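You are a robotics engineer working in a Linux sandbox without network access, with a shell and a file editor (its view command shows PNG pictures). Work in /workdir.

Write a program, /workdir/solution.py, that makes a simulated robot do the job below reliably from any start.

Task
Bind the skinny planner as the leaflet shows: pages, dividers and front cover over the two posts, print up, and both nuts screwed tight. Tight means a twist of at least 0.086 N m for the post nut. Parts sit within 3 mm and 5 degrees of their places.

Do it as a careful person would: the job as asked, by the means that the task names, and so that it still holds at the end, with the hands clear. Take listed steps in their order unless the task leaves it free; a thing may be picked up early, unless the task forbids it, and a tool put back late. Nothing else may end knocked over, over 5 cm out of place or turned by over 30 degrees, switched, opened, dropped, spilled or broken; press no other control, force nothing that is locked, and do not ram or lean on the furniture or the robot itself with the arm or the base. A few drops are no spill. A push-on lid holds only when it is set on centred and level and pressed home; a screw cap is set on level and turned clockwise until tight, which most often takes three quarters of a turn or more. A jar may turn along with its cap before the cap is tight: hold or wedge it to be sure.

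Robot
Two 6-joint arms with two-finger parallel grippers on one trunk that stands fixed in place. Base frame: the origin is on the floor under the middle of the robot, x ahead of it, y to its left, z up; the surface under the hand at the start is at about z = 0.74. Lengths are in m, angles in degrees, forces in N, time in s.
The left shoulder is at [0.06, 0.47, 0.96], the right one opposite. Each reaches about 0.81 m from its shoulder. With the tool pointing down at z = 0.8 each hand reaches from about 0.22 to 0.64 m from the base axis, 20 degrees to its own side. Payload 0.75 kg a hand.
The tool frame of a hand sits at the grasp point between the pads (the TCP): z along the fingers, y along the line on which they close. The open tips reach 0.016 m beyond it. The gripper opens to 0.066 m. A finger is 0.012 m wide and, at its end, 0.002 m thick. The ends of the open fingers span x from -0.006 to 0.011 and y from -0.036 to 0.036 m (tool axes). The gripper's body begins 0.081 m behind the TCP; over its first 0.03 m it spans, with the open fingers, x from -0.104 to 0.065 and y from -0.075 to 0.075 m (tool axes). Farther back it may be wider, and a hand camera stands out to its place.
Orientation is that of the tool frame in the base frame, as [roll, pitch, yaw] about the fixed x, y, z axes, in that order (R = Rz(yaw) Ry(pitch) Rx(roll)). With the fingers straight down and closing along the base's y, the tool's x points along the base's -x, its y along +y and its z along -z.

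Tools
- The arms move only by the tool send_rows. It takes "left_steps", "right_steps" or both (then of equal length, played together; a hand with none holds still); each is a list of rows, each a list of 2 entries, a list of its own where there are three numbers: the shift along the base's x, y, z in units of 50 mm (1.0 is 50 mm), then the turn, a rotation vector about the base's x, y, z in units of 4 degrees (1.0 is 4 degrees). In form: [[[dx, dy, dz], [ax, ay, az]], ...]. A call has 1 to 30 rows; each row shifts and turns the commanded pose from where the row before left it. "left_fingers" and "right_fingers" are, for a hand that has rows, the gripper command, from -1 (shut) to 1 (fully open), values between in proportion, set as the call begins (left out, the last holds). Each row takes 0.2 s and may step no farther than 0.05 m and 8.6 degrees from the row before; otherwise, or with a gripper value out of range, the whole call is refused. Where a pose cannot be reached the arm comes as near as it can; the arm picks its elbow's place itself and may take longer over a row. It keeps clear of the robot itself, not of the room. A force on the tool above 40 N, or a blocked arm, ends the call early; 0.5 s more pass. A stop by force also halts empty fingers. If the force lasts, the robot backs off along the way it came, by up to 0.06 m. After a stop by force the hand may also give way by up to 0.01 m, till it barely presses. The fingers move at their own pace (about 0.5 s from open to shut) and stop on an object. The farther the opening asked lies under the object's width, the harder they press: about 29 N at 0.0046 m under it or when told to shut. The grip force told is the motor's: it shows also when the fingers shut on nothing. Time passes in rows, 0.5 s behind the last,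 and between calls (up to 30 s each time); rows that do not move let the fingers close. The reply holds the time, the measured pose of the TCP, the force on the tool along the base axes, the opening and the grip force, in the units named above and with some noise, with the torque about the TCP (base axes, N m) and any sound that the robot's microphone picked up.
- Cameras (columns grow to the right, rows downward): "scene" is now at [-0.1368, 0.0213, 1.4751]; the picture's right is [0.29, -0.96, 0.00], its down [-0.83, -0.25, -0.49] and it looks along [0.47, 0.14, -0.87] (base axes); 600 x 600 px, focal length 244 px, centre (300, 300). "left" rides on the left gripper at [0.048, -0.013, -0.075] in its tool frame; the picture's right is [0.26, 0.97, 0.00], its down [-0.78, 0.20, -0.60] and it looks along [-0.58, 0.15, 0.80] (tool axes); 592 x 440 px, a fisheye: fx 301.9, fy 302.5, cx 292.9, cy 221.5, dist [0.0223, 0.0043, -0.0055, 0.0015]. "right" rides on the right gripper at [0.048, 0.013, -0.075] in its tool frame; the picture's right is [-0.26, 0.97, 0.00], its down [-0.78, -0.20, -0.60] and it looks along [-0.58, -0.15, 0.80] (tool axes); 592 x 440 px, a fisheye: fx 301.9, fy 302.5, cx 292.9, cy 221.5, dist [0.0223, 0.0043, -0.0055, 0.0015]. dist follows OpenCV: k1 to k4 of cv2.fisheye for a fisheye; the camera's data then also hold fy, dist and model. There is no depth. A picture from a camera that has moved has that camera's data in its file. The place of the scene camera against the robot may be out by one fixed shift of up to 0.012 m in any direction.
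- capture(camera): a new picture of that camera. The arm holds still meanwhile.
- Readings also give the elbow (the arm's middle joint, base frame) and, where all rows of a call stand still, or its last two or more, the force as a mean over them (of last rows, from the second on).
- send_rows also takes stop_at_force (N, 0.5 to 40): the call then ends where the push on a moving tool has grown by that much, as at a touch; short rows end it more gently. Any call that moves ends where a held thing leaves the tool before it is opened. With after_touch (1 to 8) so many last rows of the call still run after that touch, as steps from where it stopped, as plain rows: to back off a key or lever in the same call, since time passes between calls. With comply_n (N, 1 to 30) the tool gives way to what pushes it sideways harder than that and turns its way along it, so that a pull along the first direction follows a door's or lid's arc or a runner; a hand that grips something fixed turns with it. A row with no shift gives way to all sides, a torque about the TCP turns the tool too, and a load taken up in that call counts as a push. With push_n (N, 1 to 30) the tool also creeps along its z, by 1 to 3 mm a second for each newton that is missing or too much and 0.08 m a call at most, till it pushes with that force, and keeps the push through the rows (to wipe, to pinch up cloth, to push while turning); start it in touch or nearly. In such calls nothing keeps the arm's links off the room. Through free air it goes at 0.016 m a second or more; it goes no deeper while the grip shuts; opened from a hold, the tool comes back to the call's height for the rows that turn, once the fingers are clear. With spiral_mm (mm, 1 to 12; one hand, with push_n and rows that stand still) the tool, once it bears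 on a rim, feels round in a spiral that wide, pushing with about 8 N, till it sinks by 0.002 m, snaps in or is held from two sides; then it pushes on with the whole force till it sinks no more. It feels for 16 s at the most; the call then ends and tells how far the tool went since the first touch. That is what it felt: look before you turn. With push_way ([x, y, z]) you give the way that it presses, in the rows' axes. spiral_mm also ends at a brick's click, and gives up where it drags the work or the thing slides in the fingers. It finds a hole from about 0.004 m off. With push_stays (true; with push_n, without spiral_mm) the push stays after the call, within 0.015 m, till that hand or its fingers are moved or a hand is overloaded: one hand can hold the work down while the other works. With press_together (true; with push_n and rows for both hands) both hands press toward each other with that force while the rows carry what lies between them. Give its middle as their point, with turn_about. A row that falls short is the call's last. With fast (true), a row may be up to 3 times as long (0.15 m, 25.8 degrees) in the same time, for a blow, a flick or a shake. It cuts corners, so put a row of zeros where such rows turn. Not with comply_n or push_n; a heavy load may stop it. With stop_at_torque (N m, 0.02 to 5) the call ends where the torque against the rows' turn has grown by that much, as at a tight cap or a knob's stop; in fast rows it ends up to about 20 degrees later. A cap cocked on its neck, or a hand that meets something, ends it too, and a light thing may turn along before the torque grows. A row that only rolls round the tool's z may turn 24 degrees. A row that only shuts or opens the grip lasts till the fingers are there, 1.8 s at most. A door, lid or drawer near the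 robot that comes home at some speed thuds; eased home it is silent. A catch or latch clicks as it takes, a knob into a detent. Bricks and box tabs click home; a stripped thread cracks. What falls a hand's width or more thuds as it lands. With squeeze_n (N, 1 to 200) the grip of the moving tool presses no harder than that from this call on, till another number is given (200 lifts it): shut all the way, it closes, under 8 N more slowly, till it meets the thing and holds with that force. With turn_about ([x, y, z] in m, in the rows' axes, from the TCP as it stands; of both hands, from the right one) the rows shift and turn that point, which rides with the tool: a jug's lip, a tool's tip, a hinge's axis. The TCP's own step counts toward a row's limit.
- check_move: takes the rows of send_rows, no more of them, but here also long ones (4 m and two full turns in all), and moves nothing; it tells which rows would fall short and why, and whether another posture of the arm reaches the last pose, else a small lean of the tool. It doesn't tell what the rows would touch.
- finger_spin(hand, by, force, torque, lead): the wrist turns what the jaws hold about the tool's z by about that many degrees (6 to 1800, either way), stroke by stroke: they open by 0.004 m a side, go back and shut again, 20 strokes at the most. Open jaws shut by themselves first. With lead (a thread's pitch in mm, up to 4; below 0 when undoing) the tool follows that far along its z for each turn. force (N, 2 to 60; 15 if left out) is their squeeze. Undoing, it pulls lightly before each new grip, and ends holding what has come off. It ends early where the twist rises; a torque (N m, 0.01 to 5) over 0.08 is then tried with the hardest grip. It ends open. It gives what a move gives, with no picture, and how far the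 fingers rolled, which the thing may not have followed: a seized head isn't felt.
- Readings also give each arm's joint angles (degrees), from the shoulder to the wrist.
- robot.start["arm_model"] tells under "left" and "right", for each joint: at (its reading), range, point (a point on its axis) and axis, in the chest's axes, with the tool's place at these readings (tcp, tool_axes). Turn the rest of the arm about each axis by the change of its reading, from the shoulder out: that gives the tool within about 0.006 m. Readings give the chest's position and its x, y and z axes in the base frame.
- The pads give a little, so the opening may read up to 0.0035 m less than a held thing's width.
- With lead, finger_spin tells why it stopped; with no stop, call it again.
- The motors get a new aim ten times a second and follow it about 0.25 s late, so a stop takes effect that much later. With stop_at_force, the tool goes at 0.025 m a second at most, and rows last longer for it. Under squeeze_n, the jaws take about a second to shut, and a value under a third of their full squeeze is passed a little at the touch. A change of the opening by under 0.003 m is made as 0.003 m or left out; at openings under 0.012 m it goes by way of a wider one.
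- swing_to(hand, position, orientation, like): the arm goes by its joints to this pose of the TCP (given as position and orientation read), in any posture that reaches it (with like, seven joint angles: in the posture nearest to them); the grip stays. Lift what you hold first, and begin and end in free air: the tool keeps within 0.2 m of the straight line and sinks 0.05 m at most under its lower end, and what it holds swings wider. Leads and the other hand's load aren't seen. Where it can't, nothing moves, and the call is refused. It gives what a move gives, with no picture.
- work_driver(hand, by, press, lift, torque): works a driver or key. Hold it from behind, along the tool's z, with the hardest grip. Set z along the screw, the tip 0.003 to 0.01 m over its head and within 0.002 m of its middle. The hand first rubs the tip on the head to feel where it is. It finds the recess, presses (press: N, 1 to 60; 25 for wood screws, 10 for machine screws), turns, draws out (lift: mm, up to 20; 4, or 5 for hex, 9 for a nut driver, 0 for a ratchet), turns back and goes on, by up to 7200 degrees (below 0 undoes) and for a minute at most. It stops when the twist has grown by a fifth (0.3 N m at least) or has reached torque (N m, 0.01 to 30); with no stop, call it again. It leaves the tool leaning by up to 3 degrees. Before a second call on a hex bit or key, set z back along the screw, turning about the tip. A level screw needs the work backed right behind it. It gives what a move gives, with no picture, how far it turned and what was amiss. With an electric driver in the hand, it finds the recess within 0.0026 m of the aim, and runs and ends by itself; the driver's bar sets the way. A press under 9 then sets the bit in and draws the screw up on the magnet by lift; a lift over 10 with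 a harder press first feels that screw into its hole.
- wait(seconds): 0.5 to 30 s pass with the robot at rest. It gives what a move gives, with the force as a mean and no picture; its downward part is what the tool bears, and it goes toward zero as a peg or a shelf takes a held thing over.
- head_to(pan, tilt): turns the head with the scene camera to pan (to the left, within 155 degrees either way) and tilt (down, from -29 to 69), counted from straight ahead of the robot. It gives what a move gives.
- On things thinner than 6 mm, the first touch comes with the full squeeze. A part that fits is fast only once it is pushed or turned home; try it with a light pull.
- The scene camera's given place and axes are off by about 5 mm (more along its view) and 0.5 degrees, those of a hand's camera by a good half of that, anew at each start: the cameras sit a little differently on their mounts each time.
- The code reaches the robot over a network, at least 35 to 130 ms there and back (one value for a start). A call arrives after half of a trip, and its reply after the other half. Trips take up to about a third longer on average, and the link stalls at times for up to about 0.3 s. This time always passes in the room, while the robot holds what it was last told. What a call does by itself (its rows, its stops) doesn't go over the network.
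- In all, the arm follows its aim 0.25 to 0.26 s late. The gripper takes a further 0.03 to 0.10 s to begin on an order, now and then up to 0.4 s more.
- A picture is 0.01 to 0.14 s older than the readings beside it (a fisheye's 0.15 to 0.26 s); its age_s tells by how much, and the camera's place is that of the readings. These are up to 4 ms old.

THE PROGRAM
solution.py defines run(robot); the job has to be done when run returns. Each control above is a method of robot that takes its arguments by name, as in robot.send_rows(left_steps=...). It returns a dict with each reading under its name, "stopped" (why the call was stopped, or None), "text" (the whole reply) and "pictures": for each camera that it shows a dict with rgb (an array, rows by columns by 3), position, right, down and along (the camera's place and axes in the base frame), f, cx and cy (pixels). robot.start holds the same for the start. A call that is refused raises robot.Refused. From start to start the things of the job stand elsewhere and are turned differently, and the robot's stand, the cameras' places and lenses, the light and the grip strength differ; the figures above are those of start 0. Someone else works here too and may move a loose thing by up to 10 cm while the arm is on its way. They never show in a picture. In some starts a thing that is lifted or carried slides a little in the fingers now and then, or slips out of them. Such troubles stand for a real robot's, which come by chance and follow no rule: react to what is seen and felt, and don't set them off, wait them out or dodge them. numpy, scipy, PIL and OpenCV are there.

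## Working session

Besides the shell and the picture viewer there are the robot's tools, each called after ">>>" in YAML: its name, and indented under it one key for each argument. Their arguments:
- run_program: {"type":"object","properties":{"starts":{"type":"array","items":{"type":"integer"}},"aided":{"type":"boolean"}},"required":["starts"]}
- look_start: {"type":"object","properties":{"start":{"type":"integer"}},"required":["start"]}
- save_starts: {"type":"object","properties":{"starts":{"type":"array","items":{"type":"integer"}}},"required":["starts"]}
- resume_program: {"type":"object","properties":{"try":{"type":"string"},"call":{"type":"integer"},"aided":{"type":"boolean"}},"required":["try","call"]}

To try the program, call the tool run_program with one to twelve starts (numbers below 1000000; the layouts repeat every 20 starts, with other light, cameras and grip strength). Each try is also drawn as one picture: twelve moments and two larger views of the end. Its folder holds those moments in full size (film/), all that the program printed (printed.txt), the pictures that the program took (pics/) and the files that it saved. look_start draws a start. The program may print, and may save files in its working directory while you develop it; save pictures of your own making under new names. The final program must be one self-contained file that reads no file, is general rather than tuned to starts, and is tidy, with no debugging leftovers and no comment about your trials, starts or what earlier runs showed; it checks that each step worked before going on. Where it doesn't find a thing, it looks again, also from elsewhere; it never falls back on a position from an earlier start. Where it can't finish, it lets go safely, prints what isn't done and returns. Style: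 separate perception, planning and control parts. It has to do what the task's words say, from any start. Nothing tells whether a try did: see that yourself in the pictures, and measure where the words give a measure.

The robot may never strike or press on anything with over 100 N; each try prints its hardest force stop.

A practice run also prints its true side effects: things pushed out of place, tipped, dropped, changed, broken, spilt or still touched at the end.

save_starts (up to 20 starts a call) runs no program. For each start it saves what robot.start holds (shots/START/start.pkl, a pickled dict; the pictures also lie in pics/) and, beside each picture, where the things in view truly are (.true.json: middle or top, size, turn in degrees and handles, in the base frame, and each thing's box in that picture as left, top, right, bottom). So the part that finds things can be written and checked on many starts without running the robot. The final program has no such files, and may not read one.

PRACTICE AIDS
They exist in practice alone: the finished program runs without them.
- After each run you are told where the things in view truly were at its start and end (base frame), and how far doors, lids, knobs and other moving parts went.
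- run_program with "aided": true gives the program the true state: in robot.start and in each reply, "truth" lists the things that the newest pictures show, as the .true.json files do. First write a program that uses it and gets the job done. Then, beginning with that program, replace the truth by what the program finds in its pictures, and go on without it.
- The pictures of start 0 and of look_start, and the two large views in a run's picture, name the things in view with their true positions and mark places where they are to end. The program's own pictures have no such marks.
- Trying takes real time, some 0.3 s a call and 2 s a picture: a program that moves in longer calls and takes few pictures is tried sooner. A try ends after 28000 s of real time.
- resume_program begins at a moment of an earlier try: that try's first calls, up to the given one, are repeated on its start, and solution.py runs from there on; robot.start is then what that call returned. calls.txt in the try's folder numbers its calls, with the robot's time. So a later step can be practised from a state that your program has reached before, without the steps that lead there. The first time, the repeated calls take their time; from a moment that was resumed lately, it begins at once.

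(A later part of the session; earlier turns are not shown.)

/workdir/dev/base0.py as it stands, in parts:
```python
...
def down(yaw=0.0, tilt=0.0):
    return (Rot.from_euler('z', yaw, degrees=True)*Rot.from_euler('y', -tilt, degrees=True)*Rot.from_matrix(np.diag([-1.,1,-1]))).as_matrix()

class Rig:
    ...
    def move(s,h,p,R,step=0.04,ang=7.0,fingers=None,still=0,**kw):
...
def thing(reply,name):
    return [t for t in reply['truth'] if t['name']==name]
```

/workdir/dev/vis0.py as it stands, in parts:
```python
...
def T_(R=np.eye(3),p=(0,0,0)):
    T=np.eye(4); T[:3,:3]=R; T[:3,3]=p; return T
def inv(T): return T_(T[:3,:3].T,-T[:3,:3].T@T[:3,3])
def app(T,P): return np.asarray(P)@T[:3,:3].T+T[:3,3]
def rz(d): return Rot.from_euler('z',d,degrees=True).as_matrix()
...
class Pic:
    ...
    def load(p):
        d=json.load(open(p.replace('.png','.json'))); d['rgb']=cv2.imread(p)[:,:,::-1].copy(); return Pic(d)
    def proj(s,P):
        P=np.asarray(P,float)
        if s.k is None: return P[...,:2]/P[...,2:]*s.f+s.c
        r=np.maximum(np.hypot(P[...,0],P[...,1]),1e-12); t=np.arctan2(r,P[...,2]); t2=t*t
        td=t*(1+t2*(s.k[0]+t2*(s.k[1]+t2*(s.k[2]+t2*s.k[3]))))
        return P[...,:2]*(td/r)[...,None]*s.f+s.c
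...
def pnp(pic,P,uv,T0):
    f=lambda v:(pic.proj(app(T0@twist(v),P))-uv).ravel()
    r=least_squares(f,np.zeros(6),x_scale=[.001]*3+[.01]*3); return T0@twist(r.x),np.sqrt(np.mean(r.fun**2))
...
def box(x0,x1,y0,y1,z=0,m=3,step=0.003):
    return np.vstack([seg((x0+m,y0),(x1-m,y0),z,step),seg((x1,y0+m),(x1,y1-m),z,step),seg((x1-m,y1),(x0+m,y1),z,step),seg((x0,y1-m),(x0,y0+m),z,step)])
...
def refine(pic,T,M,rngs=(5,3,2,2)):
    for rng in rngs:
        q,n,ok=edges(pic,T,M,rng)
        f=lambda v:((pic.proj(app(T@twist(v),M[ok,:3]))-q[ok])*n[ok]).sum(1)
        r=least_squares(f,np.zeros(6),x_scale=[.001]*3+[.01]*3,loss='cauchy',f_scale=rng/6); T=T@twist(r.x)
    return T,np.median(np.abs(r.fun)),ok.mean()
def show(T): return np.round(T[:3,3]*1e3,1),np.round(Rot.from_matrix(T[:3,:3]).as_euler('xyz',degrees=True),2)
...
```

View /workdir/m.png

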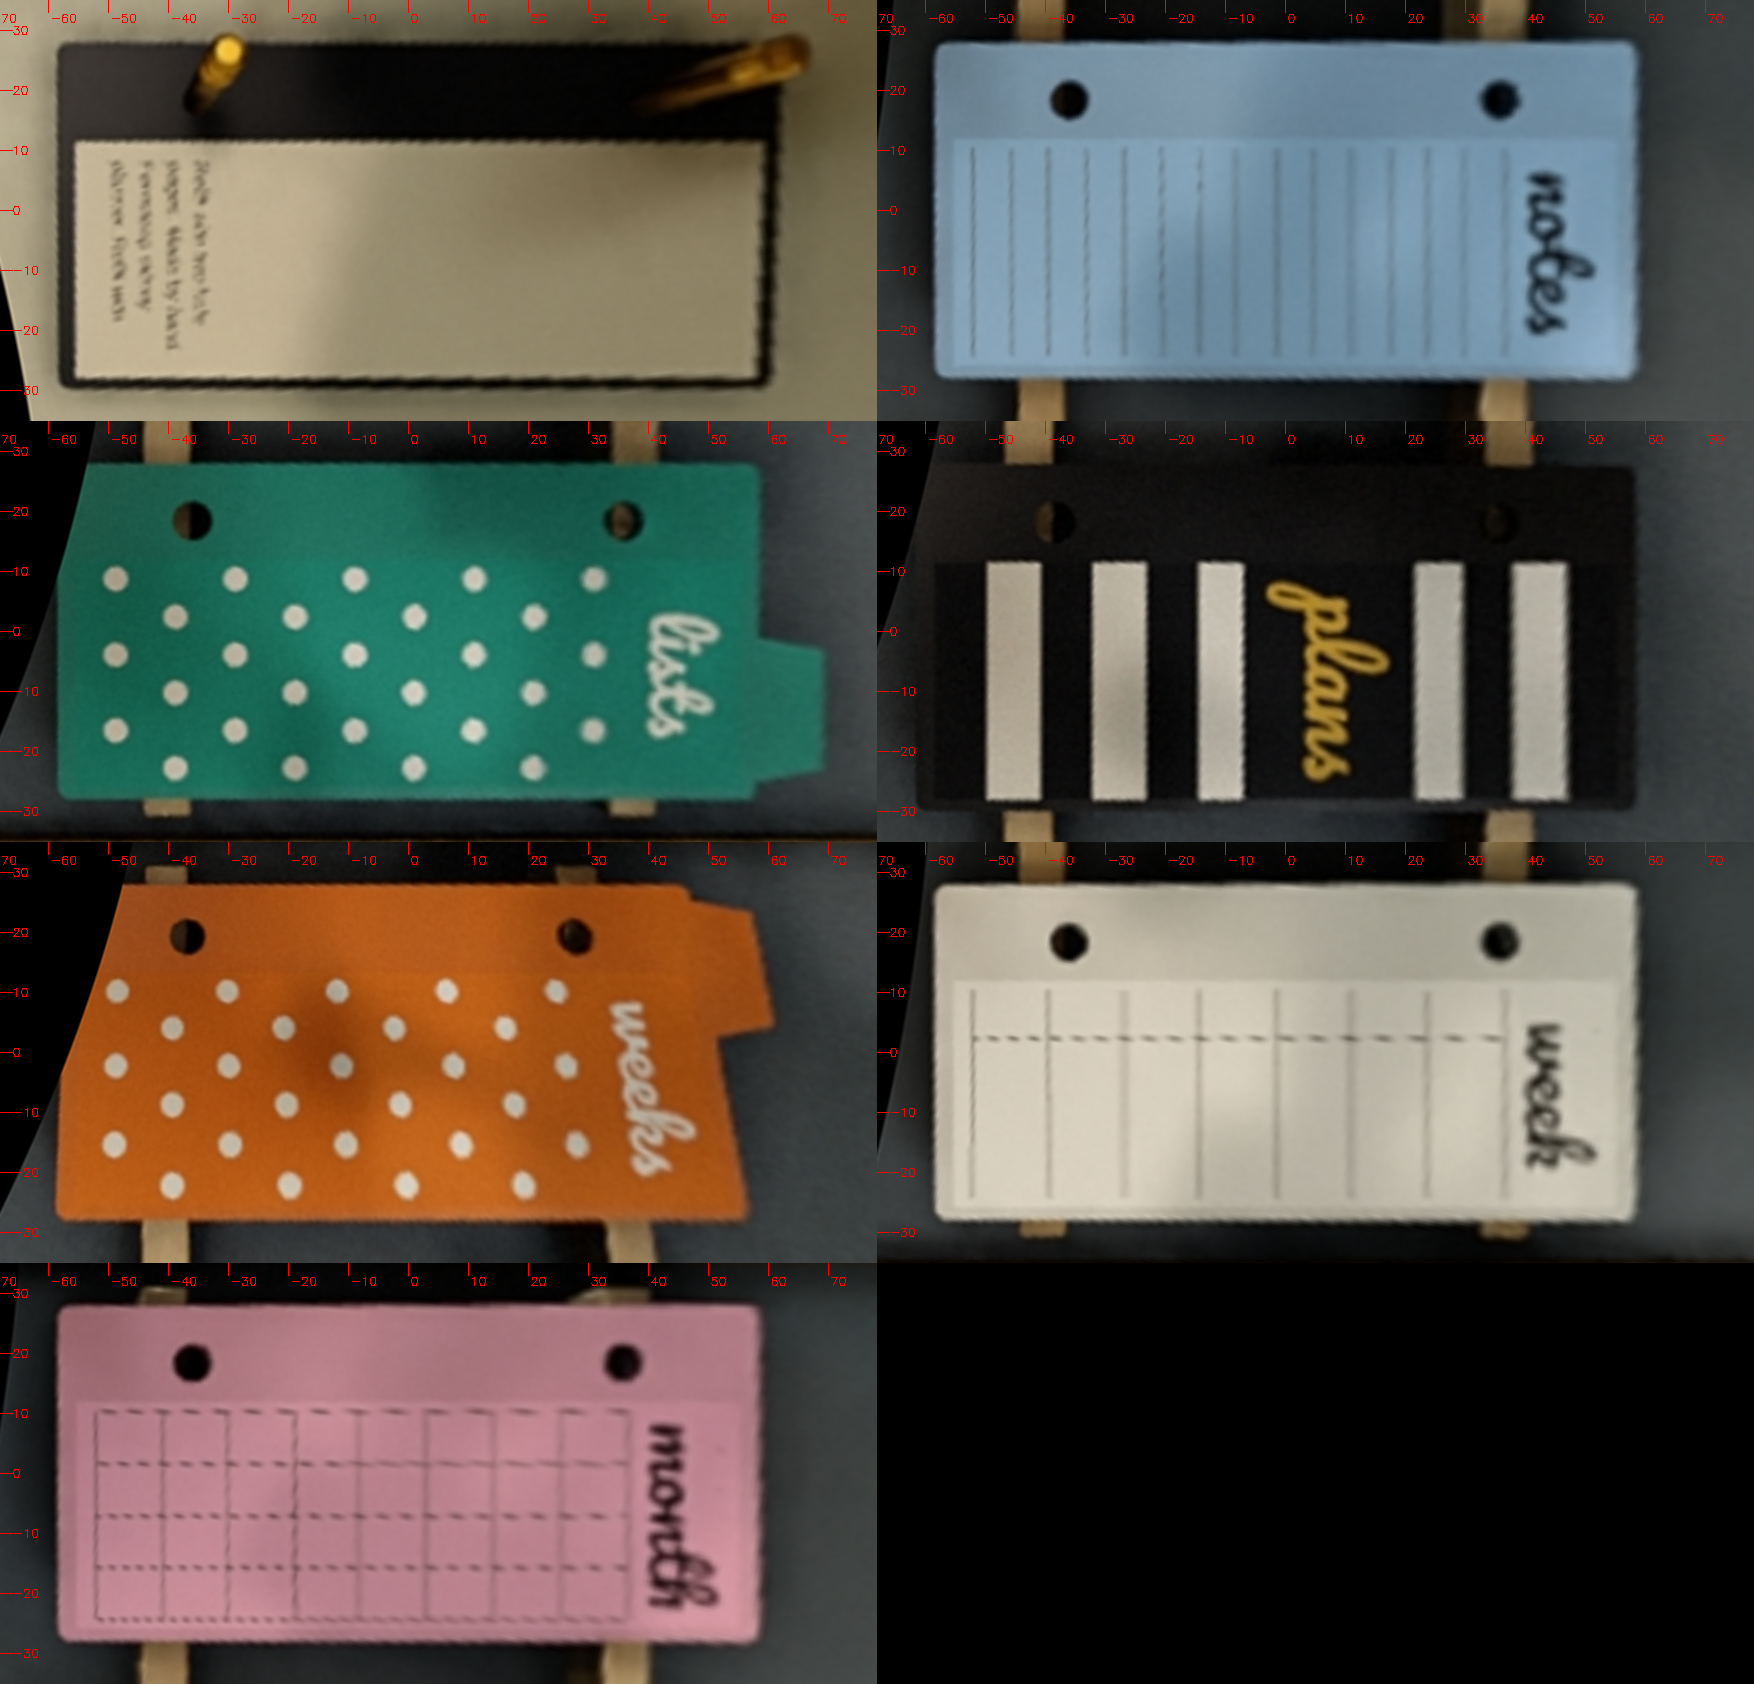

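```bash
cd /workdir; cat > dev/kin0.py <<'EOF'
class Chain:
    def __init__(s,model,chest):
        k=[i for i,(a,b) in enumerate(model['range']) if b>a]; s.k=k
        s.at=np.radians(model['at'])[k]; s.lim=np.radians(model['range'])[k]
        s.ax=np.array(model['axis'])[k]; s.ax/=np.linalg.norm(s.ax,axis=1,keepdims=True)
        s.pt=np.array(model['point'])[k]+chest
        U,_,V=np.linalg.svd(np.array(model['tool_axes']).T)
        s.T0=T_(U@V,np.array(model['tcp'])+chest)
    def fk(s,q,jac=False):
        T=np.eye(4); A=[];P=[]
        Rs=Rot.from_rotvec(s.ax*(q-s.at)[:,None]).as_matrix()
        for a,p,R in zip(s.ax,s.pt,Rs):
            A.append(T[:3,:3]@a); P.append(app(T,p)); T=T@T_(R,p-R@p)
        T=T@s.T0
        if not jac: return T
        A=np.array(A); return T,np.vstack([np.cross(A,T[:3,3]-np.array(P)).T,A.T])
    def ik(s,T,q):
        q=np.array(q,float)
        for _ in range(30):
            F,J=s.fk(q,True); e=np.r_[T[:3,3]-F[:3,3],Rot.from_matrix(T[:3,:3]@F[:3,:3].T).as_rotvec()]
            if np.abs(e).max()<1e-7: break
            d=np.linalg.solve(J.T@J+1e-6*np.eye(6),J.T@e); q+=d*min(1,.4/np.abs(d).max())
        return q
def toolT(r,h): return T_(Rot.from_euler('xyz',r[h+'_orientation'],degrees=True).as_matrix(),r[h+'_position'])
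EOF
cat dev/base0.py dev/vis0.py dev/kin0.py > solution.py; cat >> solution.py <<'EOF'
def run(robot):
    g=Rig(robot); st=robot.start
    ch=Chain(st['arm_model']['left'],np.array(st['chest position']))
    b=thing(robot.start,'back cover')[0]; c=np.array(b['centre']); yaw=(b['yaw']+90+90)%180-90
    print(yaw)
    g.move('left',[c[0],c[1],0.825],down(yaw),still=2); 
    q0=ch.ik(T_(down(yaw),[c[0],c[1],0.825]),np.radians(g.last['left_joint angles'])[ch.k])
    rec=[]
    def go(dq,snap=True,still=1):
        q=q0+np.radians(dq); T=ch.fk(q)
        g.move('left',T[:3,3],T[:3,:3],still=still)
        r=robot.capture(camera='left') if snap else None
        rec.append((q,g.last,r))
    w=np.array([1,1,1,1,1,1.])
    for a in list(np.arange(0,2.01,.25))+list(np.arange(1.75,-2.01,-.25))+list(np.arange(-1.75,0.01,.25)):
        go(a*np.array([1,-1,1,1,-1,1]))
    rs=np.random.RandomState(0)
    for i in range(30):
        go(rs.uniform(-1,1,6)*np.array([2,2,2,3,3,3]))
    go(np.zeros(6))
    for i in range(3): g.last=robot.wait(seconds=2); rec.append((q0,g.last,robot.capture(camera='left')))
    pickle.dump((st,rec),open('rec.pkl','wb'))
EOF
```

```text
(no output)
```

>>> run_program:
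  starts: [4]
  aided: true

```text
start 4: the program ran to its end; ended at 80 s after 135 calls; force stops 0; side effects: none; picture: runs/004_start4/film.png
truly, at the start (base frame, m): back cover middle [0.448, 0.162, 0.757], turned -100.0 degrees; note page block middle [0.397, 0.43, 0.76], turned -88.0 degrees; teal tab divider middle [0.399, -0.21, 0.759], turned -83.0 degrees; week page block middle [0.399, 0.344, 0.76], turned -88.0 degrees; orange tab divider middle [0.379, -0.039, 0.759], turned -83.0 degrees; month page block middle [0.394, 0.516, 0.76], turned -88.0 degrees; striped front cover middle [0.384, -0.125, 0.759], turned -83.0 degrees; post nut middle [0.282, 0.386, 0.751], turned 23.0 degrees; post nut middle [0.279, -0.137, 0.751], turned 97.0 degrees; cover tray middle [0.369, -0.126, 0.749], turned -83.0 degrees; folded teal t-shirt middle [0.58, -0.454, 0.771], turned -89.0 degrees; folded teal t-shirt middle [0.59, -0.45, 0.75], turned -91.0 degrees; planner leaflet middle [0.677, 0.181, 0.873], turned -91.0 degrees; page tray middle [0.382, 0.43, 0.749], turned -88.0 degrees
truly, at the end (base frame, m): back cover middle [0.448, 0.162, 0.757], turned -100.0 degrees; note page block middle [0.397, 0.43, 0.76], turned -88.0 degrees; teal tab divider middle [0.399, -0.21, 0.759], turned -83.0 degrees; week page block middle [0.399, 0.344, 0.76], turned -88.0 degrees; orange tab divider middle [0.379, -0.039, 0.759], turned -83.0 degrees; month page block middle [0.394, 0.516, 0.76], turned -88.0 degrees; striped front cover middle [0.384, -0.125, 0.759], turned -83.0 degrees; post nut middle [0.279, -0.137, 0.751], turned 97.0 degrees; planner leaflet middle [0.677, 0.181, 0.873], turned -91.0 degrees; cover tray middle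 [0.369, -0.126, 0.749], turned -83.0 degrees; page tray middle [0.382, 0.43, 0.749], turned -88.0 degrees; folded teal t-shirt middle [0.58, -0.454, 0.771], turned -89.0 degrees; folded teal t-shirt middle [0.59, -0.45, 0.75], turned -91.0 degrees
3s
t=50.6 left cmd [0.435  0.1683 0.8329] err mm [-3.2  1.9 -6.1] deg [-0.4  0.7 -0.3] F [6.9, -4.9, -2.9] w 0.066 None [] 1.4s
t=51.8 left cmd [0.4414 0.157  0.8171] err mm [-3.1  2.8  2.8] deg [-0.5  0.1  0.2] F [0.2, -0.3, 2.7] w 0.066 None [] 1.4s
t=53.0 left cmd [0.4665 0.1586 0.8423] err mm [ -8.9   5.8 -14.5] deg [ 1.   1.8 -0.6] F [0.1, -1.2, -5.8] w 0.066 None [] 1.7s
t=54.1 left cmd [0.4514 0.1661 0.8328] err mm [-2.6  2.6 -4.7] deg [-0.2  0.6 -0. ] F [4.9, -4.2, -1.4] w 0.066 None [] 1.3s
t=55.1 left cmd [0.4585 0.1568 0.8262] err mm [-7.3  2.2  0.1] deg [-0.1  0.3  0.1] F [-10.2, 5.7, 1.7] w 0.066 None [] 1.0s
t=56.2 left cmd [0.4465 0.1713 0.8356] err mm [-2.8  3.7 -9. ] deg [-0.1  1.   0.3] F [10.9, -7.4, -3.1] w 0.066 None [] 1.3s
t=57.3 left cmd [0.4416 0.1549 0.8137] err mm [-3.1  5.6 -0.3] deg [-0.1  0.5 -0.5] F [-8.9, 8.3, 3.1] w 0.066 None [] 0.9s
t=58.3 left cmd [0.4441 0.1688 0.8106] err mm [-1.5  0.3  2.6] deg [-0.5 -0.3  0.1] F [1.9, -2.1, 2.1] w 0.066 None [] 1.0s
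t=59.4 left cmd [0.4278 0.1626 0.8219] err mm [-3.8  2.6 -7.6] deg [-0.2  0.9 -0.2] F [9.7, -8.1, -4.0] w 0.066 None [] 1.3s
t=60.4 left cmd [0.4342 0.1598 0.8166] err mm [-5.2  1.7 -3.3] deg [ 0.1  0.8 -0. ] F [1.0, -2.1, -1.3] w 0.066 None [] 1.3s
t=61.5 left cmd [0.4569 0.181  0.8289] err mm [ -9.    4.8 -12.5] deg [0.4 1.6 0.6] F [-0.1, 1.1, -5.0] w 0.066 None [] 1.3s
t=62.6 left cmd [0.4536 0.1714 0.8307] err mm [ -5.2   7.5 -10.5] deg [ 0.7  1.5 -0.2] F [-0.6, 1.6, -5.0] w 0.066 None [] 1.3s
t=63.6 left cmd [0.4405 0.1645 0.8201] err mm [-2.2  1.3 -1.3] deg [-0.2  0.5 -0.2] F [5.6, -5.1, -0.4] w 0.066 None [] 0.8s
t=64.7 left cmd [0.4386 0.1458 0.8255] err mm [-4.1  4.9  0.4] deg [ 0.1  0.2 -0.2] F [-5.9, 6.2, 0.7] w 0.066 None [] 0.7s
t=65.7 left cmd [0.464  0.1625 0.8186] err mm [-5.8  2.5  1.2] deg [-0.2  0.6  0.3] F [-9.1, 6.2, 1.7] w 0.066 None [] 0.9s
t=67.0 left cmd [0.4445 0.1616 0.8245] err mm [-3.3  3.7 -7.3] deg [-0.2  1.1  0.5] F [9.3, -7.4, -3.7] w 0.066 None [] 1.1s
t=68.0 left cmd [0.4353 0.1542 0.8038] err mm [-1.   0.8  3.9] deg [-0.6 -0.4  0.2] F [2.3, -1.0, 3.8] w 0.066 None [] 1.0s
t=69.3 left cmd [0.455  0.1565 0.8364] err mm [ -8.2   4.7 -12.3] deg [0.6 1.8 0.2] F [-0.3, 0.3, -5.8] w 0.066 None [] 1.3s
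t=70.4 left cmd [0.4379 0.1467 0.8376] err mm [-5.6  6.4 -9.3] deg [ 0.5  1.3 -0. ] F [-2.3, 2.0, -3.7] w 0.066 None [] 1.0s
t=71.4 left cmd [0.448 0.162 0.825] err mm [-0.5  1.6  3.3] deg [-0.9 -0.  -0.5] F [1.0, -0.6, 3.6] w 0.066 None [] 1.0s
```

```bash
cd /workdir; cat > dev/an1.py <<'EOF'
import sys,pickle; sys.path.insert(0,'/workdir/dev')
from vis0 import *
exec(open('dev/kin0.py').read())
np.set_printoptions(precision=2,suppress=True,linewidth=200)
st,rec=pickle.load(open('runs/004_start4/rec.pkl','rb'))
ch=Chain(st['arm_model']['left'],np.array(st['chest position']))
L=box(-55.5,55.5,-26,12,m=2,step=.002)
Tw=T_(rz(-10),(.448,.162,.743)); rows=[]
for i,(q,l,r) in enumerate(rec):
    Tt=toolT(l,'left'); qm=ch.ik(Tt,q); p=Pic(r['pictures']['left'])
    if i==0:
        T=inv(p.T)@Tw
        im=p.rgb.copy()
        for u in p.proj(app(T,L[:,:3])): cv2.circle(im,tuple(np.round(u).astype(int)),1,(255,0,0))
        cv2.imwrite('m.png',im[:,:,::-1])
    Tc=inv(Tt)@p.T
    print(i,np.degrees(q-rec[0][0]),np.degrees(qm-q),np.degrees(qm)-np.array(l['left_joint angles'])[ch.k] if i<3 else '',Tc[:3,3]*1e3)
EOF
python3 dev/an1.py; python3 -c "import matplotlib; print(matplotlib.__version__)"
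```

```text
0 [0. 0. 0. 0. 0. 0.] [-0.17 -1.02  1.91  0.71 -0.78 -0.21] [-0.04  0.01 -0.08  0.03 -0.07 -0.03] [ 48.1  -12.54 -74.66]
1 [ 0.25 -0.25  0.25  0.25 -0.25  0.25] [-0.42 -0.75  1.61  0.46 -0.5  -0.46] [-0.04  0.02 -0.13  0.03 -0.03 -0.03] [ 48.1  -12.54 -74.66]
2 [ 0.5 -0.5  0.5  0.5 -0.5  0.5] [-0.39 -0.44  1.24  0.21 -0.19 -0.53] [ 0.04  0.09 -0.15 -0.07  0.12  0.05] [ 48.29 -12.55 -74.46]
3 [ 0.75 -0.75  0.75  0.75 -0.75  0.75] [-0.42 -0.26  1.11  0.29 -0.72 -0.72]  [ 48.04 -12.8  -74.45]
4 [ 1. -1.  1.  1. -1.  1.] [-0.37 -0.05  0.91  0.45 -0.46 -0.76]  [ 47.96 -12.84 -74.42]
5 [ 1.25 -1.25  1.25  1.25 -1.25  1.25] [-0.36  0.23  0.65  0.24 -0.37 -0.77]  [ 48.27 -12.74 -74.39]
6 [ 1.5 -1.5  1.5  1.5 -1.5  1.5] [-0.46  0.48  0.93  0.35 -0.72 -0.66]  [ 48.28 -12.77 -74.75]
7 [ 1.75 -1.75  1.75  1.75 -1.75  1.75] [-0.45  0.59  0.76  0.45 -0.47 -0.71]  [ 48.18 -12.73 -74.62]
8 [ 2. -2.  2.  2. -2.  2.] [-0.44  0.7   0.57  0.45 -0.17 -0.93]  [ 48.25 -12.77 -74.7 ]
9 [ 1.75 -1.75  1.75  1.75 -1.75  1.75] [-0.21  0.34  1.01  0.55 -0.53 -0.72]  [ 48.18 -12.82 -74.19]
10 [ 1.5 -1.5  1.5  1.5 -1.5  1.5] [ 0.04  0.08  1.26  0.8  -0.76 -0.47]  [ 48.19 -12.72 -74.2 ]
11 [ 1.25 -1.25  1.25  1.25 -1.25  1.25] [ 0.04 -0.22  1.52  0.76 -0.6  -0.23]  [ 47.92 -13.05 -74.49]
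12 [ 1. -1.  1.  1. -1.  1.] [ 0.16 -0.45  1.68  0.45 -0.84 -0.04]  [ 48.1  -12.69 -74.53]
13 [ 0.75 -0.75  0.75  0.75 -0.75  0.75] [ 0.11 -0.73  1.92  0.51 -0.72  0.01]  [ 48.01 -12.54 -74.32]
14 [ 0.5 -0.5  0.5  0.5 -0.5  0.5] [ 0.07 -0.94  1.98  0.66 -0.77  0.02]  [ 48.16 -12.74 -74.54]
15 [ 0.25 -0.25  0.25  0.25 -0.25  0.25] [-0.01 -1.15  2.18  0.76 -1.03 -0.39]  [ 47.88 -12.73 -74.34]
16 [0. 0. 0. 0. 0. 0.] [ 0.23 -0.97  1.83  0.61 -0.7  -0.16]  [ 48.21 -12.77 -74.58]
17 [-0.25  0.25 -0.25 -0.25  0.25 -0.25] [ 0.16 -0.9   1.58  0.42 -0.45  0.08]  [ 48.18 -12.51 -74.6 ]
18 [-0.5  0.5 -0.5 -0.5  0.5 -0.5] [ 0.11 -1.05  1.78  0.67 -0.74  0.13]  [ 48.01 -12.91 -74.41]
19 [-0.75  0.75 -0.75 -0.75  0.75 -0.75] [ 0.19 -0.95  1.64  0.52 -0.55 -0.01]  [ 48.28 -12.61 -74.45]
20 [-1.  1. -1. -1.  1. -1.] [ 0.05 -1.27  1.97  0.81 -0.95 -0.16]  [ 48.15 -12.74 -74.41]
21 [-1.25  1.25 -1.25 -1.25  1.25 -1.25] [ 0.06 -0.98  1.59  0.66 -0.25 -0.08]  [ 48.47 -12.64 -74.48]
22 [-1.5  1.5 -1.5 -1.5  1.5 -1.5] [-0.07 -1.07  1.87  0.85 -0.55 -0.18]  [ 48.37 -12.68 -74.43]
23 [-1.75  1.75 -1.75 -1.75  1.75 -1.75] [ 0.06 -0.86  1.45  0.68 -0.21 -0.37]  [ 48.03 -12.76 -74.31]
24 [-2.  2. -2. -2.  2. -2.] [-0.02 -0.96  1.67  0.92 -0.57 -0.16]  [ 47.99 -12.68 -74.8 ]
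25 [-1.75  1.75 -1.75 -1.75  1.75 -1.75] [-0.29 -0.69  1.36  0.67 -0.28 -0.42]  [ 48.08 -12.7  -74.7 ]
26 [-1.5  1.5 -1.5 -1.5  1.5 -1.5] [-0.47 -0.46  1.16  0.53 -0.55 -0.64]  [ 48.35 -12.64 -74.34]
27 [-1.25  1.25 -1.25 -1.25  1.25 -1.25] [-0.4  -0.26  1.25  0.38 -0.86 -0.71]  [ 48.18 -12.38 -74.55]
28 [-1.  1. -1. -1.  1. -1.] [-0.26 -0.03  1.04  0.09 -0.49 -0.55]  [ 47.93 -12.6  -74.1 ]
29 [-0.75  0.75 -0.75 -0.75  0.75 -0.75] [-0.5   0.26  1.09  0.41 -0.7  -0.65]  [ 48.4  -12.75 -74.49]
30 [-0.5  0.5 -0.5 -0.5  0.5 -0.5] [-0.54  0.47  1.04  0.56 -0.58 -0.88]  [ 48.13 -12.74 -74.46]
31 [-0.25  0.25 -0.25 -0.25  0.25 -0.25] [-0.44  0.65  0.87  0.37 -0.25 -1.  ]  [ 48.04 -12.77 -74.49]
32 [0. 0. 0. 0. 0. 0.] [-0.32  0.7   0.66  0.44 -0.2  -0.43]  [ 48.05 -12.62 -74.45]
33 [ 0.2   0.86  0.41  0.27 -0.46  0.88] [-0.32 -0.26  1.65  0.29 -1.1  -0.77]  [ 47.97 -12.81 -74.33]
34 [-0.25  1.57  1.85 -0.7   1.75  0.17] [ 0.12 -0.9   1.11  0.42 -0.8  -0.05]  [ 48.39 -12.5  -74.07]
35 [ 0.27  1.7  -1.72 -2.48 -2.88  2.  ] [-0.38 -1.    2.03  0.76 -0.63 -1.06]  [ 48.17 -12.69 -74.55]
36 [ 1.11  1.48  1.91  1.79 -0.23  1.68] [-0.47 -0.78  1.38  0.36 -1.14 -0.61]  [ 48.41 -12.65 -74.45]
37 [-1.53  0.56 -1.43  2.67  0.13 -0.51] [-0.27  0.1   1.99  0.3  -0.71 -0.36]  [ 47.75 -12.58 -74.54]
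38 [-0.94  1.1  -0.18  0.41 -2.89  0.71] [-0.49 -0.41  1.02  0.71 -0.42 -1.01]  [ 48.15 -12.88 -74.49]
39 [ 0.45  0.47  1.77  1.09 -0.84 -0.38] [-0.49  0.13  1.33  0.42 -0.84 -0.32]  [ 47.95 -12.95 -74.51]
40 [ 0.79 -1.76  0.67  1.02 -1.74 -2.23] [-0.37  0.26  1.94  0.56 -0.39 -0.12]  [ 48.08 -12.72 -74.51]
41 [-0.74 -0.55  0.28 -0.37  2.93 -2.39] [ 0.12 -1.01  2.07  0.68 -1.08 -0.2 ]  [ 48.01 -12.57 -74.28]
42 [-1.16 -1.35  0.61 -1.48 -0.2  -1.53] [ 0.03 -0.21  1.72  0.72 -0.58 -0.74]  [ 47.87 -12.81 -74.49]
43 [-1.36 -1.56  0.63 -2.17 -1.82 -0.79] [ 0.17 -0.06  1.79  0.69 -0.68 -0.68]  [ 47.97 -12.89 -74.6 ]
44 [ 1.28 -1.61  1.35 -2.42  2.86 -0.19] [-0.23  0.1   1.14  0.79 -0.96 -0.87]  [ 48.24 -12.76 -74.7 ]
45 [ 1.91  0.42  0.96 -2.76 -1.3  -2.28] [-0.2  -1.14  1.51  0.51 -0.62 -0.2 ]  [ 47.93 -12.72 -74.16]
46 [-0.82 -1.53 -0.73 -0.51 -2.62  1.15] [-0.06  0.63  1.84  0.44 -0.42 -0.82]  [ 48.35 -13.02 -74.7 ]
47 [ 0.27 -0.94  0.09 -2.44  0.46  2.58] [-0.26 -0.02  1.04  0.56 -0.71 -0.49]  [ 48.23 -12.51 -74.49]
48 [-0.73  0.67 -1.47  1.3  -1.26 -1.9 ] [ 0.21 -1.15  2.12  0.31 -0.75  0.2 ]  [ 48.52 -12.69 -74.44]
49 [ 0.35 -1.92  1.32 -2.97  1.07 -1.38] [-0.41  0.49  1.03  0.74 -0.79 -0.46]  [ 48.44 -12.9  -74.31]
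50 [ 0.94  1.85 -1.    0.46  0.55  0.43] [-0.44 -0.82  1.62  0.45 -0.47 -1.16]  [ 48.33 -12.58 -74.56]
51 [-1.11  1.81 -0.21  2.08  1.2  -1.22] [-0.02 -0.81  0.95  0.3  -0.65 -0.11]  [ 47.89 -12.63 -74.53]
52 [ 1.26 -0.41  1.52  0.49  2.29  1.16] [-0.22  0.3   1.14  0.72 -0.85 -0.82]  [ 48.08 -12.92 -74.76]
53 [ 0.9   0.01  1.82  0.86 -0.46  0.64] [ 0.06 -0.12  0.98  0.47 -0.13 -0.22]  [ 48.36 -12.66 -74.64]
54 [-1.92 -0.79  0.64 -1.26  0.71 -0.43] [-0.09  0.34  2.1   0.71 -0.93  0.16]  [ 47.97 -12.61 -74.82]
55 [-1.46 -0.81  0.28  0.55  0.45  0.92] [-0.47  0.42  1.51  0.38 -0.35 -0.88]  [ 48.16 -12.69 -74.6 ]
56 [ 0.61 -0.27  1.59 -0.79 -0.38  2.35] [-0.15 -0.16  0.58  0.52 -0.17 -0.57]  [ 48.32 -12.74 -74.24]
57 [ 1.22  0.82 -1.6   2.52  1.29  2.99] [-0.16 -1.06  1.89  0.07 -0.64 -0.38]  [ 47.99 -12.77 -74.7 ]
58 [-1.4   1.47 -1.35  0.69 -2.26  2.09] [-0.03 -1.01  1.64  0.59 -0.33 -0.06]  [ 48.1  -12.89 -74.06]
59 [ 1.23  0.28 -0.37 -2.58  1.18 -0.28] [-0.44  0.24  1.12  0.95 -0.69 -0.38]  [ 48.13 -11.93 -74.54]
60 [ 0.89  1.47  1.9   2.13 -2.93 -0.84] [-0.09 -1.    1.02  0.26 -0.65 -0.07]  [ 48.02 -13.01 -74.55]
61 [ 0.92 -1.31  0.08 -2.67 -1.8  -2.89] [-0.09  0.57  1.52  0.77 -0.27 -0.25]  [ 48.38 -12.4  -74.38]
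62 [ 1.17 -1.1  -0.62  2.57  1.23 -2.81] [-0.34  0.19  1.66  0.53 -0.46 -0.63]  [ 47.89 -12.59 -74.46]
63 [0. 0. 0. 0. 0. 0.] [-0.39 -0.92  1.    0.8  -0.67 -1.27]  [ 48.25 -12.7  -74.38]
64 [0. 0. 0. 0. 0. 0.] [-0.41 -0.93  1.13  0.8  -0.79 -1.28]  [ 48.13 -12.78 -74.48]
65 [0. 0. 0. 0. 0. 0.] [-0.4  -0.77  1.04  0.75 -0.51 -1.15]  [ 48.18 -12.78 -74.47]
66 [0. 0. 0. 0. 0. 0.] [-0.41 -0.76  1.07  0.75 -0.54 -1.16]  [ 48.18 -12.78 -74.47]Traceback (most recent call last):
  File "<string>", line 1, in <module>
    import matplotlib; print(matplotlib.__version__)
    ^^^^^^^^^^^^^^^^^
ModuleNotFoundError: No module named 'matplotlib'
```

View /workdir/m.png

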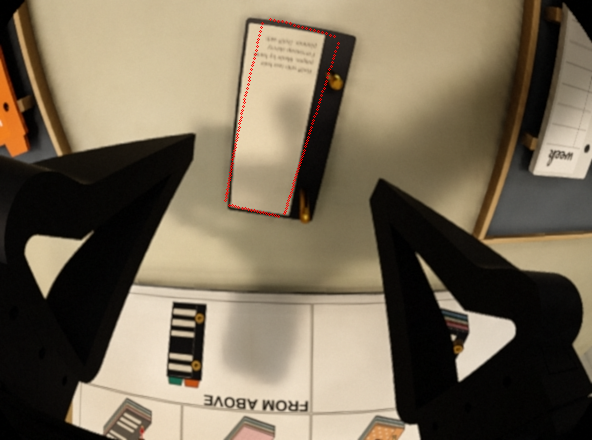

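```bash
cd /workdir; cat > dev/an1.py <<'EOF'
import sys,pickle; sys.path.insert(0,'/workdir/dev')
from vis0 import *
exec(open('dev/kin0.py').read())
np.set_printoptions(precision=2,suppress=True,linewidth=200)
st,rec=pickle.load(open('runs/004_start4/rec.pkl','rb'))
ch=Chain(st['arm_model']['left'],np.array(st['chest position']))
L=box(-55.5,55.5,-26,12,m=2,step=.0015)
Tw=T_(rz(-10),(.448,.162,.743)); rows=[]
for i,(q,l,r) in enumerate(rec):
    Tt=toolT(l,'left'); qm=ch.ik(Tt,q); p=Pic(r['pictures']['left'])
    T=inv(p.T)@Tw
    if i==0:
        T,e=pnp(p,np.array([[-55.5,-26,0],[-55.5,12,0],[55.5,12,0],[55.5,-26,0]])/1e3,np.array([(250,23),(325,35),(291,214),(231,206)]),T)
    T,e,ok=refine(p,T,L,(2,2,2))
    if i==0: Tw=p.T@T
    W=p.T@T
    C=ch.fk(q)
    tcp_true=app(Tw@inv(T)@inv(p.T),Tt[:3,3])
    print(i,'cmd',(C[:3,3]-[.448,.162,.825])*1e3,'read',(Tt[:3,3]-[.448,.162,.825])*1e3,'W',(W[:3,3]-Tw[:3,3])*1e3,Rot.from_matrix(W[:3,:3]@Tw[:3,:3].T).as_rotvec(degrees=True),'%.2f'%e)
print(show(Tw))
EOF
python3 dev/an1.py
```

```text
0 cmd [-0.  0. -0.] read [-5.3  3.3 -0.1] W [0. 0. 0.] [0. 0. 0.] 0.09
1 cmd [-1.84 -2.29  1.  ] read [-5.2  3.2  0. ] W [ 0.01 -0.03  0.08] [ 0.17  0.02 -0.01] 0.09
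2 cmd [-3.7  -4.56  2.  ] read [-6.4  1.1  0. ] W [-0.46 -0.01 -0.11] [0.12 0.02 0.02] 0.09
3 cmd [-5.56 -6.81  3.01] read [-6.5 -2.5  0.1] W [-0.82 -0.34  0.03] [0.1  0.15 0.03] 0.08
4 cmd [-7.44 -9.05  4.02] read [-9.1 -5.3  0.2] W [-137.67    7.14   52.72] [-30.68  13.75   5.  ] nan
5 cmd [ -9.33 -11.28   5.03] read [-10.2  -7.5   0. ] W [ 0.85 -7.17 68.43] [54.2  -4.78 -0.3 ] 0.07
6 cmd [-11.23 -13.49   6.05] read [-12.5  -8.6  -2.4] W [78.1  -7.04  8.99] [ 1.53 -2.19  0.43] 0.13
7 cmd [-13.15 -15.69   7.07] read [-14.7 -11.1  -1.5] W [84.15 -6.91 13.81] [-6.4   7.9   0.34] 0.10
8 cmd [-15.07 -17.87   8.09] read [-16.8 -13.2  -0.6] W [-13.54   0.93  10.43] [-18.46   0.95   0.13] 0.06
9 cmd [-13.15 -15.69   7.07] read [-16.8 -12.4  -0.5] W [-0.21  0.37  0.36] [ 0.26 -0.45  0.01] 0.05
10 cmd [-11.23 -13.49   6.05] read [-16.8 -12.4  -0.4] W [-0.14  0.41  0.33] [ 0.43 -0.43 -0.  ] 0.05
11 cmd [ -9.33 -11.28   5.03] read [-15.9  -9.2  -0.1] W [-1.05 -0.06  0.09] [ 0.49 -0.04  0.05] 0.07
12 cmd [-7.44 -9.05  4.02] read [-13.8  -7.3   0.1] W [ 1.34 -6.82 64.04] [52.46 -4.56 -0.39] 0.07
13 cmd [-5.56 -6.81  3.01] read [-12.7  -4.2   0.4] W [ -3.55 -25.82 177.97] [-16.34  90.92  92.03] 0.37
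14 cmd [-3.7  -4.56  2.  ] read [-10.7  -2.3   0.9] W [-1.67  0.41  0.51] [ 0.22 -0.75  0.01] 0.06
15 cmd [-1.84 -2.29  1.  ] read [-8.4  0.1  0.8] W [-0.44  0.03  0.02] [0.22 0.06 0.02] 0.07
16 cmd [-0.  0. -0.] read [-7.2  0.8 -0.1] W [-0.58 -0.13 -0.01] [ 0.24 -0.06  0.03] 0.08
17 cmd [ 1.83  2.3  -1.  ] read [-4.3  3.7 -0.6] W [-0.14  0.04 -0.1 ] [-0.01 -0.01  0.05] 0.09
18 cmd [ 3.64  4.62 -1.99] read [-2.5  5.6 -1.2] W [ 0.33 -0.5  -0.24] [-0.12 -0.04 -0.01] 0.08
19 cmd [ 5.45  6.94 -2.98] read [-0.9  7.8 -2.4] W [ 0.55 -0.36 -0.34] [-0.23 -0.22  0.  ] 0.11
20 cmd [ 7.24  9.29 -3.97] read [ 1.2 10.2 -2.2] W [ 0.65 -0.65 -0.37] [-0.48 -0.26 -0.02] 0.08
21 cmd [ 9.01 11.65 -4.96] read [ 2.5 13.3 -3.8] W [ 0.01 -0.22  0.01] [ 0.45 -0.85  0.01] 0.07
22 cmd [10.78 14.02 -5.94] read [ 4.3 16.3 -5.3] W [11.16 -0.12 38.96] [33.37 -3.44 -0.09] 0.09
23 cmd [12.53 16.4  -6.92] read [ 6.3 17.7 -6.2] W [-0.74 -0.75  0.92] [ 2.3  -1.34  0.05] 0.08
24 cmd [14.26 18.8  -7.9 ] read [ 8.2 19.9 -7.3] W [ 3.55 -0.18 -0.23] [-20.22   0.39   0.12] 0.10
25 cmd [12.53 16.4  -6.92] read [ 8.4 19.9 -7.2] W [122.42 -10.93  37.85] [25.86  1.9  -0.23] 0.08
26 cmd [10.78 14.02 -5.94] read [ 9.1 18.2 -7.3] W [0. 0. 0.] [ 0. -0. -0.] nan
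27 cmd [ 9.01 11.65 -4.96] read [ 7.3 15.7 -8.5] W [13.13 -0.03 45.7 ] [36.99 -3.97  0.  ] 0.08
28 cmd [ 7.24  9.29 -3.97] read [ 4.9 13.5 -8.5] W [ 1.24 -0.99 -0.91] [-0.46 -0.36 -0.01] 0.09
29 cmd [ 5.45  6.94 -2.98] read [  3.6  12.2 -10.2] W [ 0.59 -0.8  -0.55] [-0.23 -0.3  -0.01] 0.08
30 cmd [ 3.64  4.62 -1.99] read [  1.2  10.2 -10.8] W [-0.15 -0.53 -0.07] [ 0.21 -1.22  0.04] 0.08
31 cmd [ 1.83  2.3  -1.  ] read [ -1.2   8.  -10.6] W [ 0.59 -0.44 -0.41] [-0.19 -0.24  0.01] 0.09
32 cmd [-0.  0. -0.] read [-3.   4.1 -9. ] W [ 0.06 -0.39 -0.17] [-0.08 -0.1   0.01] 0.10
33 cmd [-3.87 -0.13 -9.33] read [ -7.    4.7 -14.6] W [-0.09  0.01 -0.35] [ 0.15 -0.14 -0.01] 0.10
34 cmd [-14.    16.56 -21.17] read [-16.7  15.7 -18.6] W [ 0.48 -0.16 -3.84] [ 0.87 -3.02  0.26] 0.06
35 cmd [15.76 -6.08 -6.44] read [10.6 -0.6 -7.3] W [ 25.32 175.66  14.24] [ 31.49 -23.13 -32.27] 0.06
36 cmd [-20.73  -2.56 -21.15] read [-20.7   1.2 -20.7] W [-9.25  2.59 13.  ] [-12.09 -46.23   2.33] 0.11
37 cmd [ 8.44 -0.16  1.99] read [ 1.8  6.7 -8.1] W [  4.96   0.26 -22.48] [ -8.09 -25.57  -2.89] 0.08
38 cmd [10.96  0.31 -8.58] read [ 9.4  4.2 -9.7] W [-84.93  -7.76 114.64] [ 75.99 -21.38  34.59] 0.04
39 cmd [-11.39  -0.11 -12.12] read [-13.9   5.6 -19.2] W [-0.24  0.77 -0.23] [ 0.2  -0.17 -0.04] 0.10
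40 cmd [ -1.51 -11.62  12.31] read [-8.8 -3.8  0.9] W [-0.91 -0.3   0.21] [ 0.27 -0.02  0.01] 0.08
41 cmd [-3.73 12.43  3.63] read [-10.5  13.7   2.7] W [ 0.86  0.87 -0.39] [ 0.07 -0.19 -0.02] 0.07
42 cmd [ 9.14 11.46  8.91] read [ 1.5 14.1  2.6] W [ 0.62 -1.02  2.8 ] [ 4.6  -1.86 -0.03] 0.09
43 cmd [16.21 10.83 10.86] read [ 7.6 12.8  2.8] W [0. 0. 0.] [ 0.  0. -0.] nan
44 cmd [-12.97   6.33   7.93] read [-16.2   8.2   1.8] W [ 0.39 -1.11 -3.7 ] [ 0.78 -3.81  0.34] 0.06
45 cmd [-6.57 -4.97 -7.87] read [-9.7 -2.2 -5.1] W [-0.15 -0.83 -0.02] [-0.09 -0.29 -0.1 ] 0.10
46 cmd [18.52 -3.4  17.33] read [9.6 2.4 2.8] W [-170.22  -42.59  116.71] [ 47.32   0.39 -24.43] nan
47 cmd [3.37 4.06 7.83] read [0.8 6.7 3.1] W [-0.08 -0.53  0.28] [-0.04 -1.1   0.02] 0.06
48 cmd [10.52 -5.22  1.22] read [ 3.2 -3.   1.3] W [-74.4    0.29  97.48] [-65.94 -25.4  -17.92] 0.05
49 cmd [-1.49  9.27 10.61] read [-4.3 13.   1.6] W [ 0.9   0.25 -0.36] [-0.14 -0.38 -0.06] 0.09
50 cmd [ -6.41  -7.11 -11.34] read [ -9.5  -1.5 -11.6] W [-1.64  0.45  0.19] [ 0.3  -0.85  0.03] 0.07
51 cmd [ -3.91   6.85 -14.39] read [ -5.4   7.1 -11.8] W [ 0.1   0.17 -0.28] [ 0.16 -0.08 -0.01] 0.09
52 cmd [-20.17   0.62  -3.13] read [-24.    3.2 -10.7] W [ 0.02 -0.19 -3.62] [ 0.74 -3.56  0.18] 0.07
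53 cmd [-13.77  -2.24  -8.39] read [-19.   -0.5 -11.7] W [-38.79   7.22  37.79] [  2.21 -12.23   1.54] 0.08
54 cmd [ 8.94 18.96  3.92] read [-0.1 23.8 -8.6] W [-0.59  0.05 -0.12] [ 0.3  -1.16  0.02] 0.07
55 cmd [5.63 9.43 5.67] read [ 0.4 16.9 -4.8] W [-23.03   2.36  42.21] [34.97 -3.64 -0.11] 0.07
56 cmd [-7.51  2.48 -4.93] read [-9.7  3.8 -6.2] W [-0.06  0.31 -0.11] [ 0.29 -0.16 -0.01] 0.09
57 cmd [ -9.36 -16.24   0.54] read [-13.5 -11.3   0.9] W [-7.99 -0.18  6.69] [-14.79   0.72   0.33] 0.06
58 cmd [15.96  0.52 -6.38] read [10.2  3.  -5.2] W [-88.15 -78.03 106.73] [-56.22 -26.14 -17.54] nan
59 cmd [-3.47 -0.43 -0.46] read [-6.8  3.3 -7.8] W [ 0.23 -0.92 -3.22] [ 0.68 -3.9   0.18] 0.06
60 cmd [-12.7   -7.84 -21.24] read [-13.7  -7.  -17.3] W [ 0.08 -0.07 -0.02] [ 0.23 -0.59  0.01] 0.06
61 cmd [ 7.  -5.5 11.4] read [-1.2 -0.8 -0.9] W [-0.45 -0.63  0.14] [-0.38 -0.07 -0.04] 0.09
62 cmd [-10.07 -15.3   12.62] read [-15.7  -8.9   3.3] W [-0.18  0.75  0.49] [ 0.56 -0.45  0.04] 0.07
63 cmd [-0.  0. -0.] read [-0.5  1.6  3.3] W [-0.37 -0.71 -0.02] [-0.18  0.13  0.01] 0.08
64 cmd [-0.  0. -0.] read [-0.7  1.9  2.8] W [-0.32 -0.69  0.05] [-0.07  0.1   0.02] 0.08
65 cmd [-0.  0. -0.] read [-1.3  2.5  1.8] W [-0.2  -0.61 -0.06] [-0.08  0.03  0.02] 0.08
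66 cmd [-0.  0. -0.] read [-1.3  2.6  1.6] W [-0.24 -0.54 -0.06] [-0.14  0.03  0.01] 0.08
(array([449. , 160. , 740.2]), array([ 0.22,  0.61, -4.56]))
numpy/_core/fromnumeric.py:3860: RuntimeWarning: Mean of empty slice.
  return _methods._mean(a, axis=axis, dtype=dtype,
numpy/_core/_methods.py:144: RuntimeWarning: invalid value encountered in scalar divide
  ret = ret.dtype.type(ret / rcount)
```

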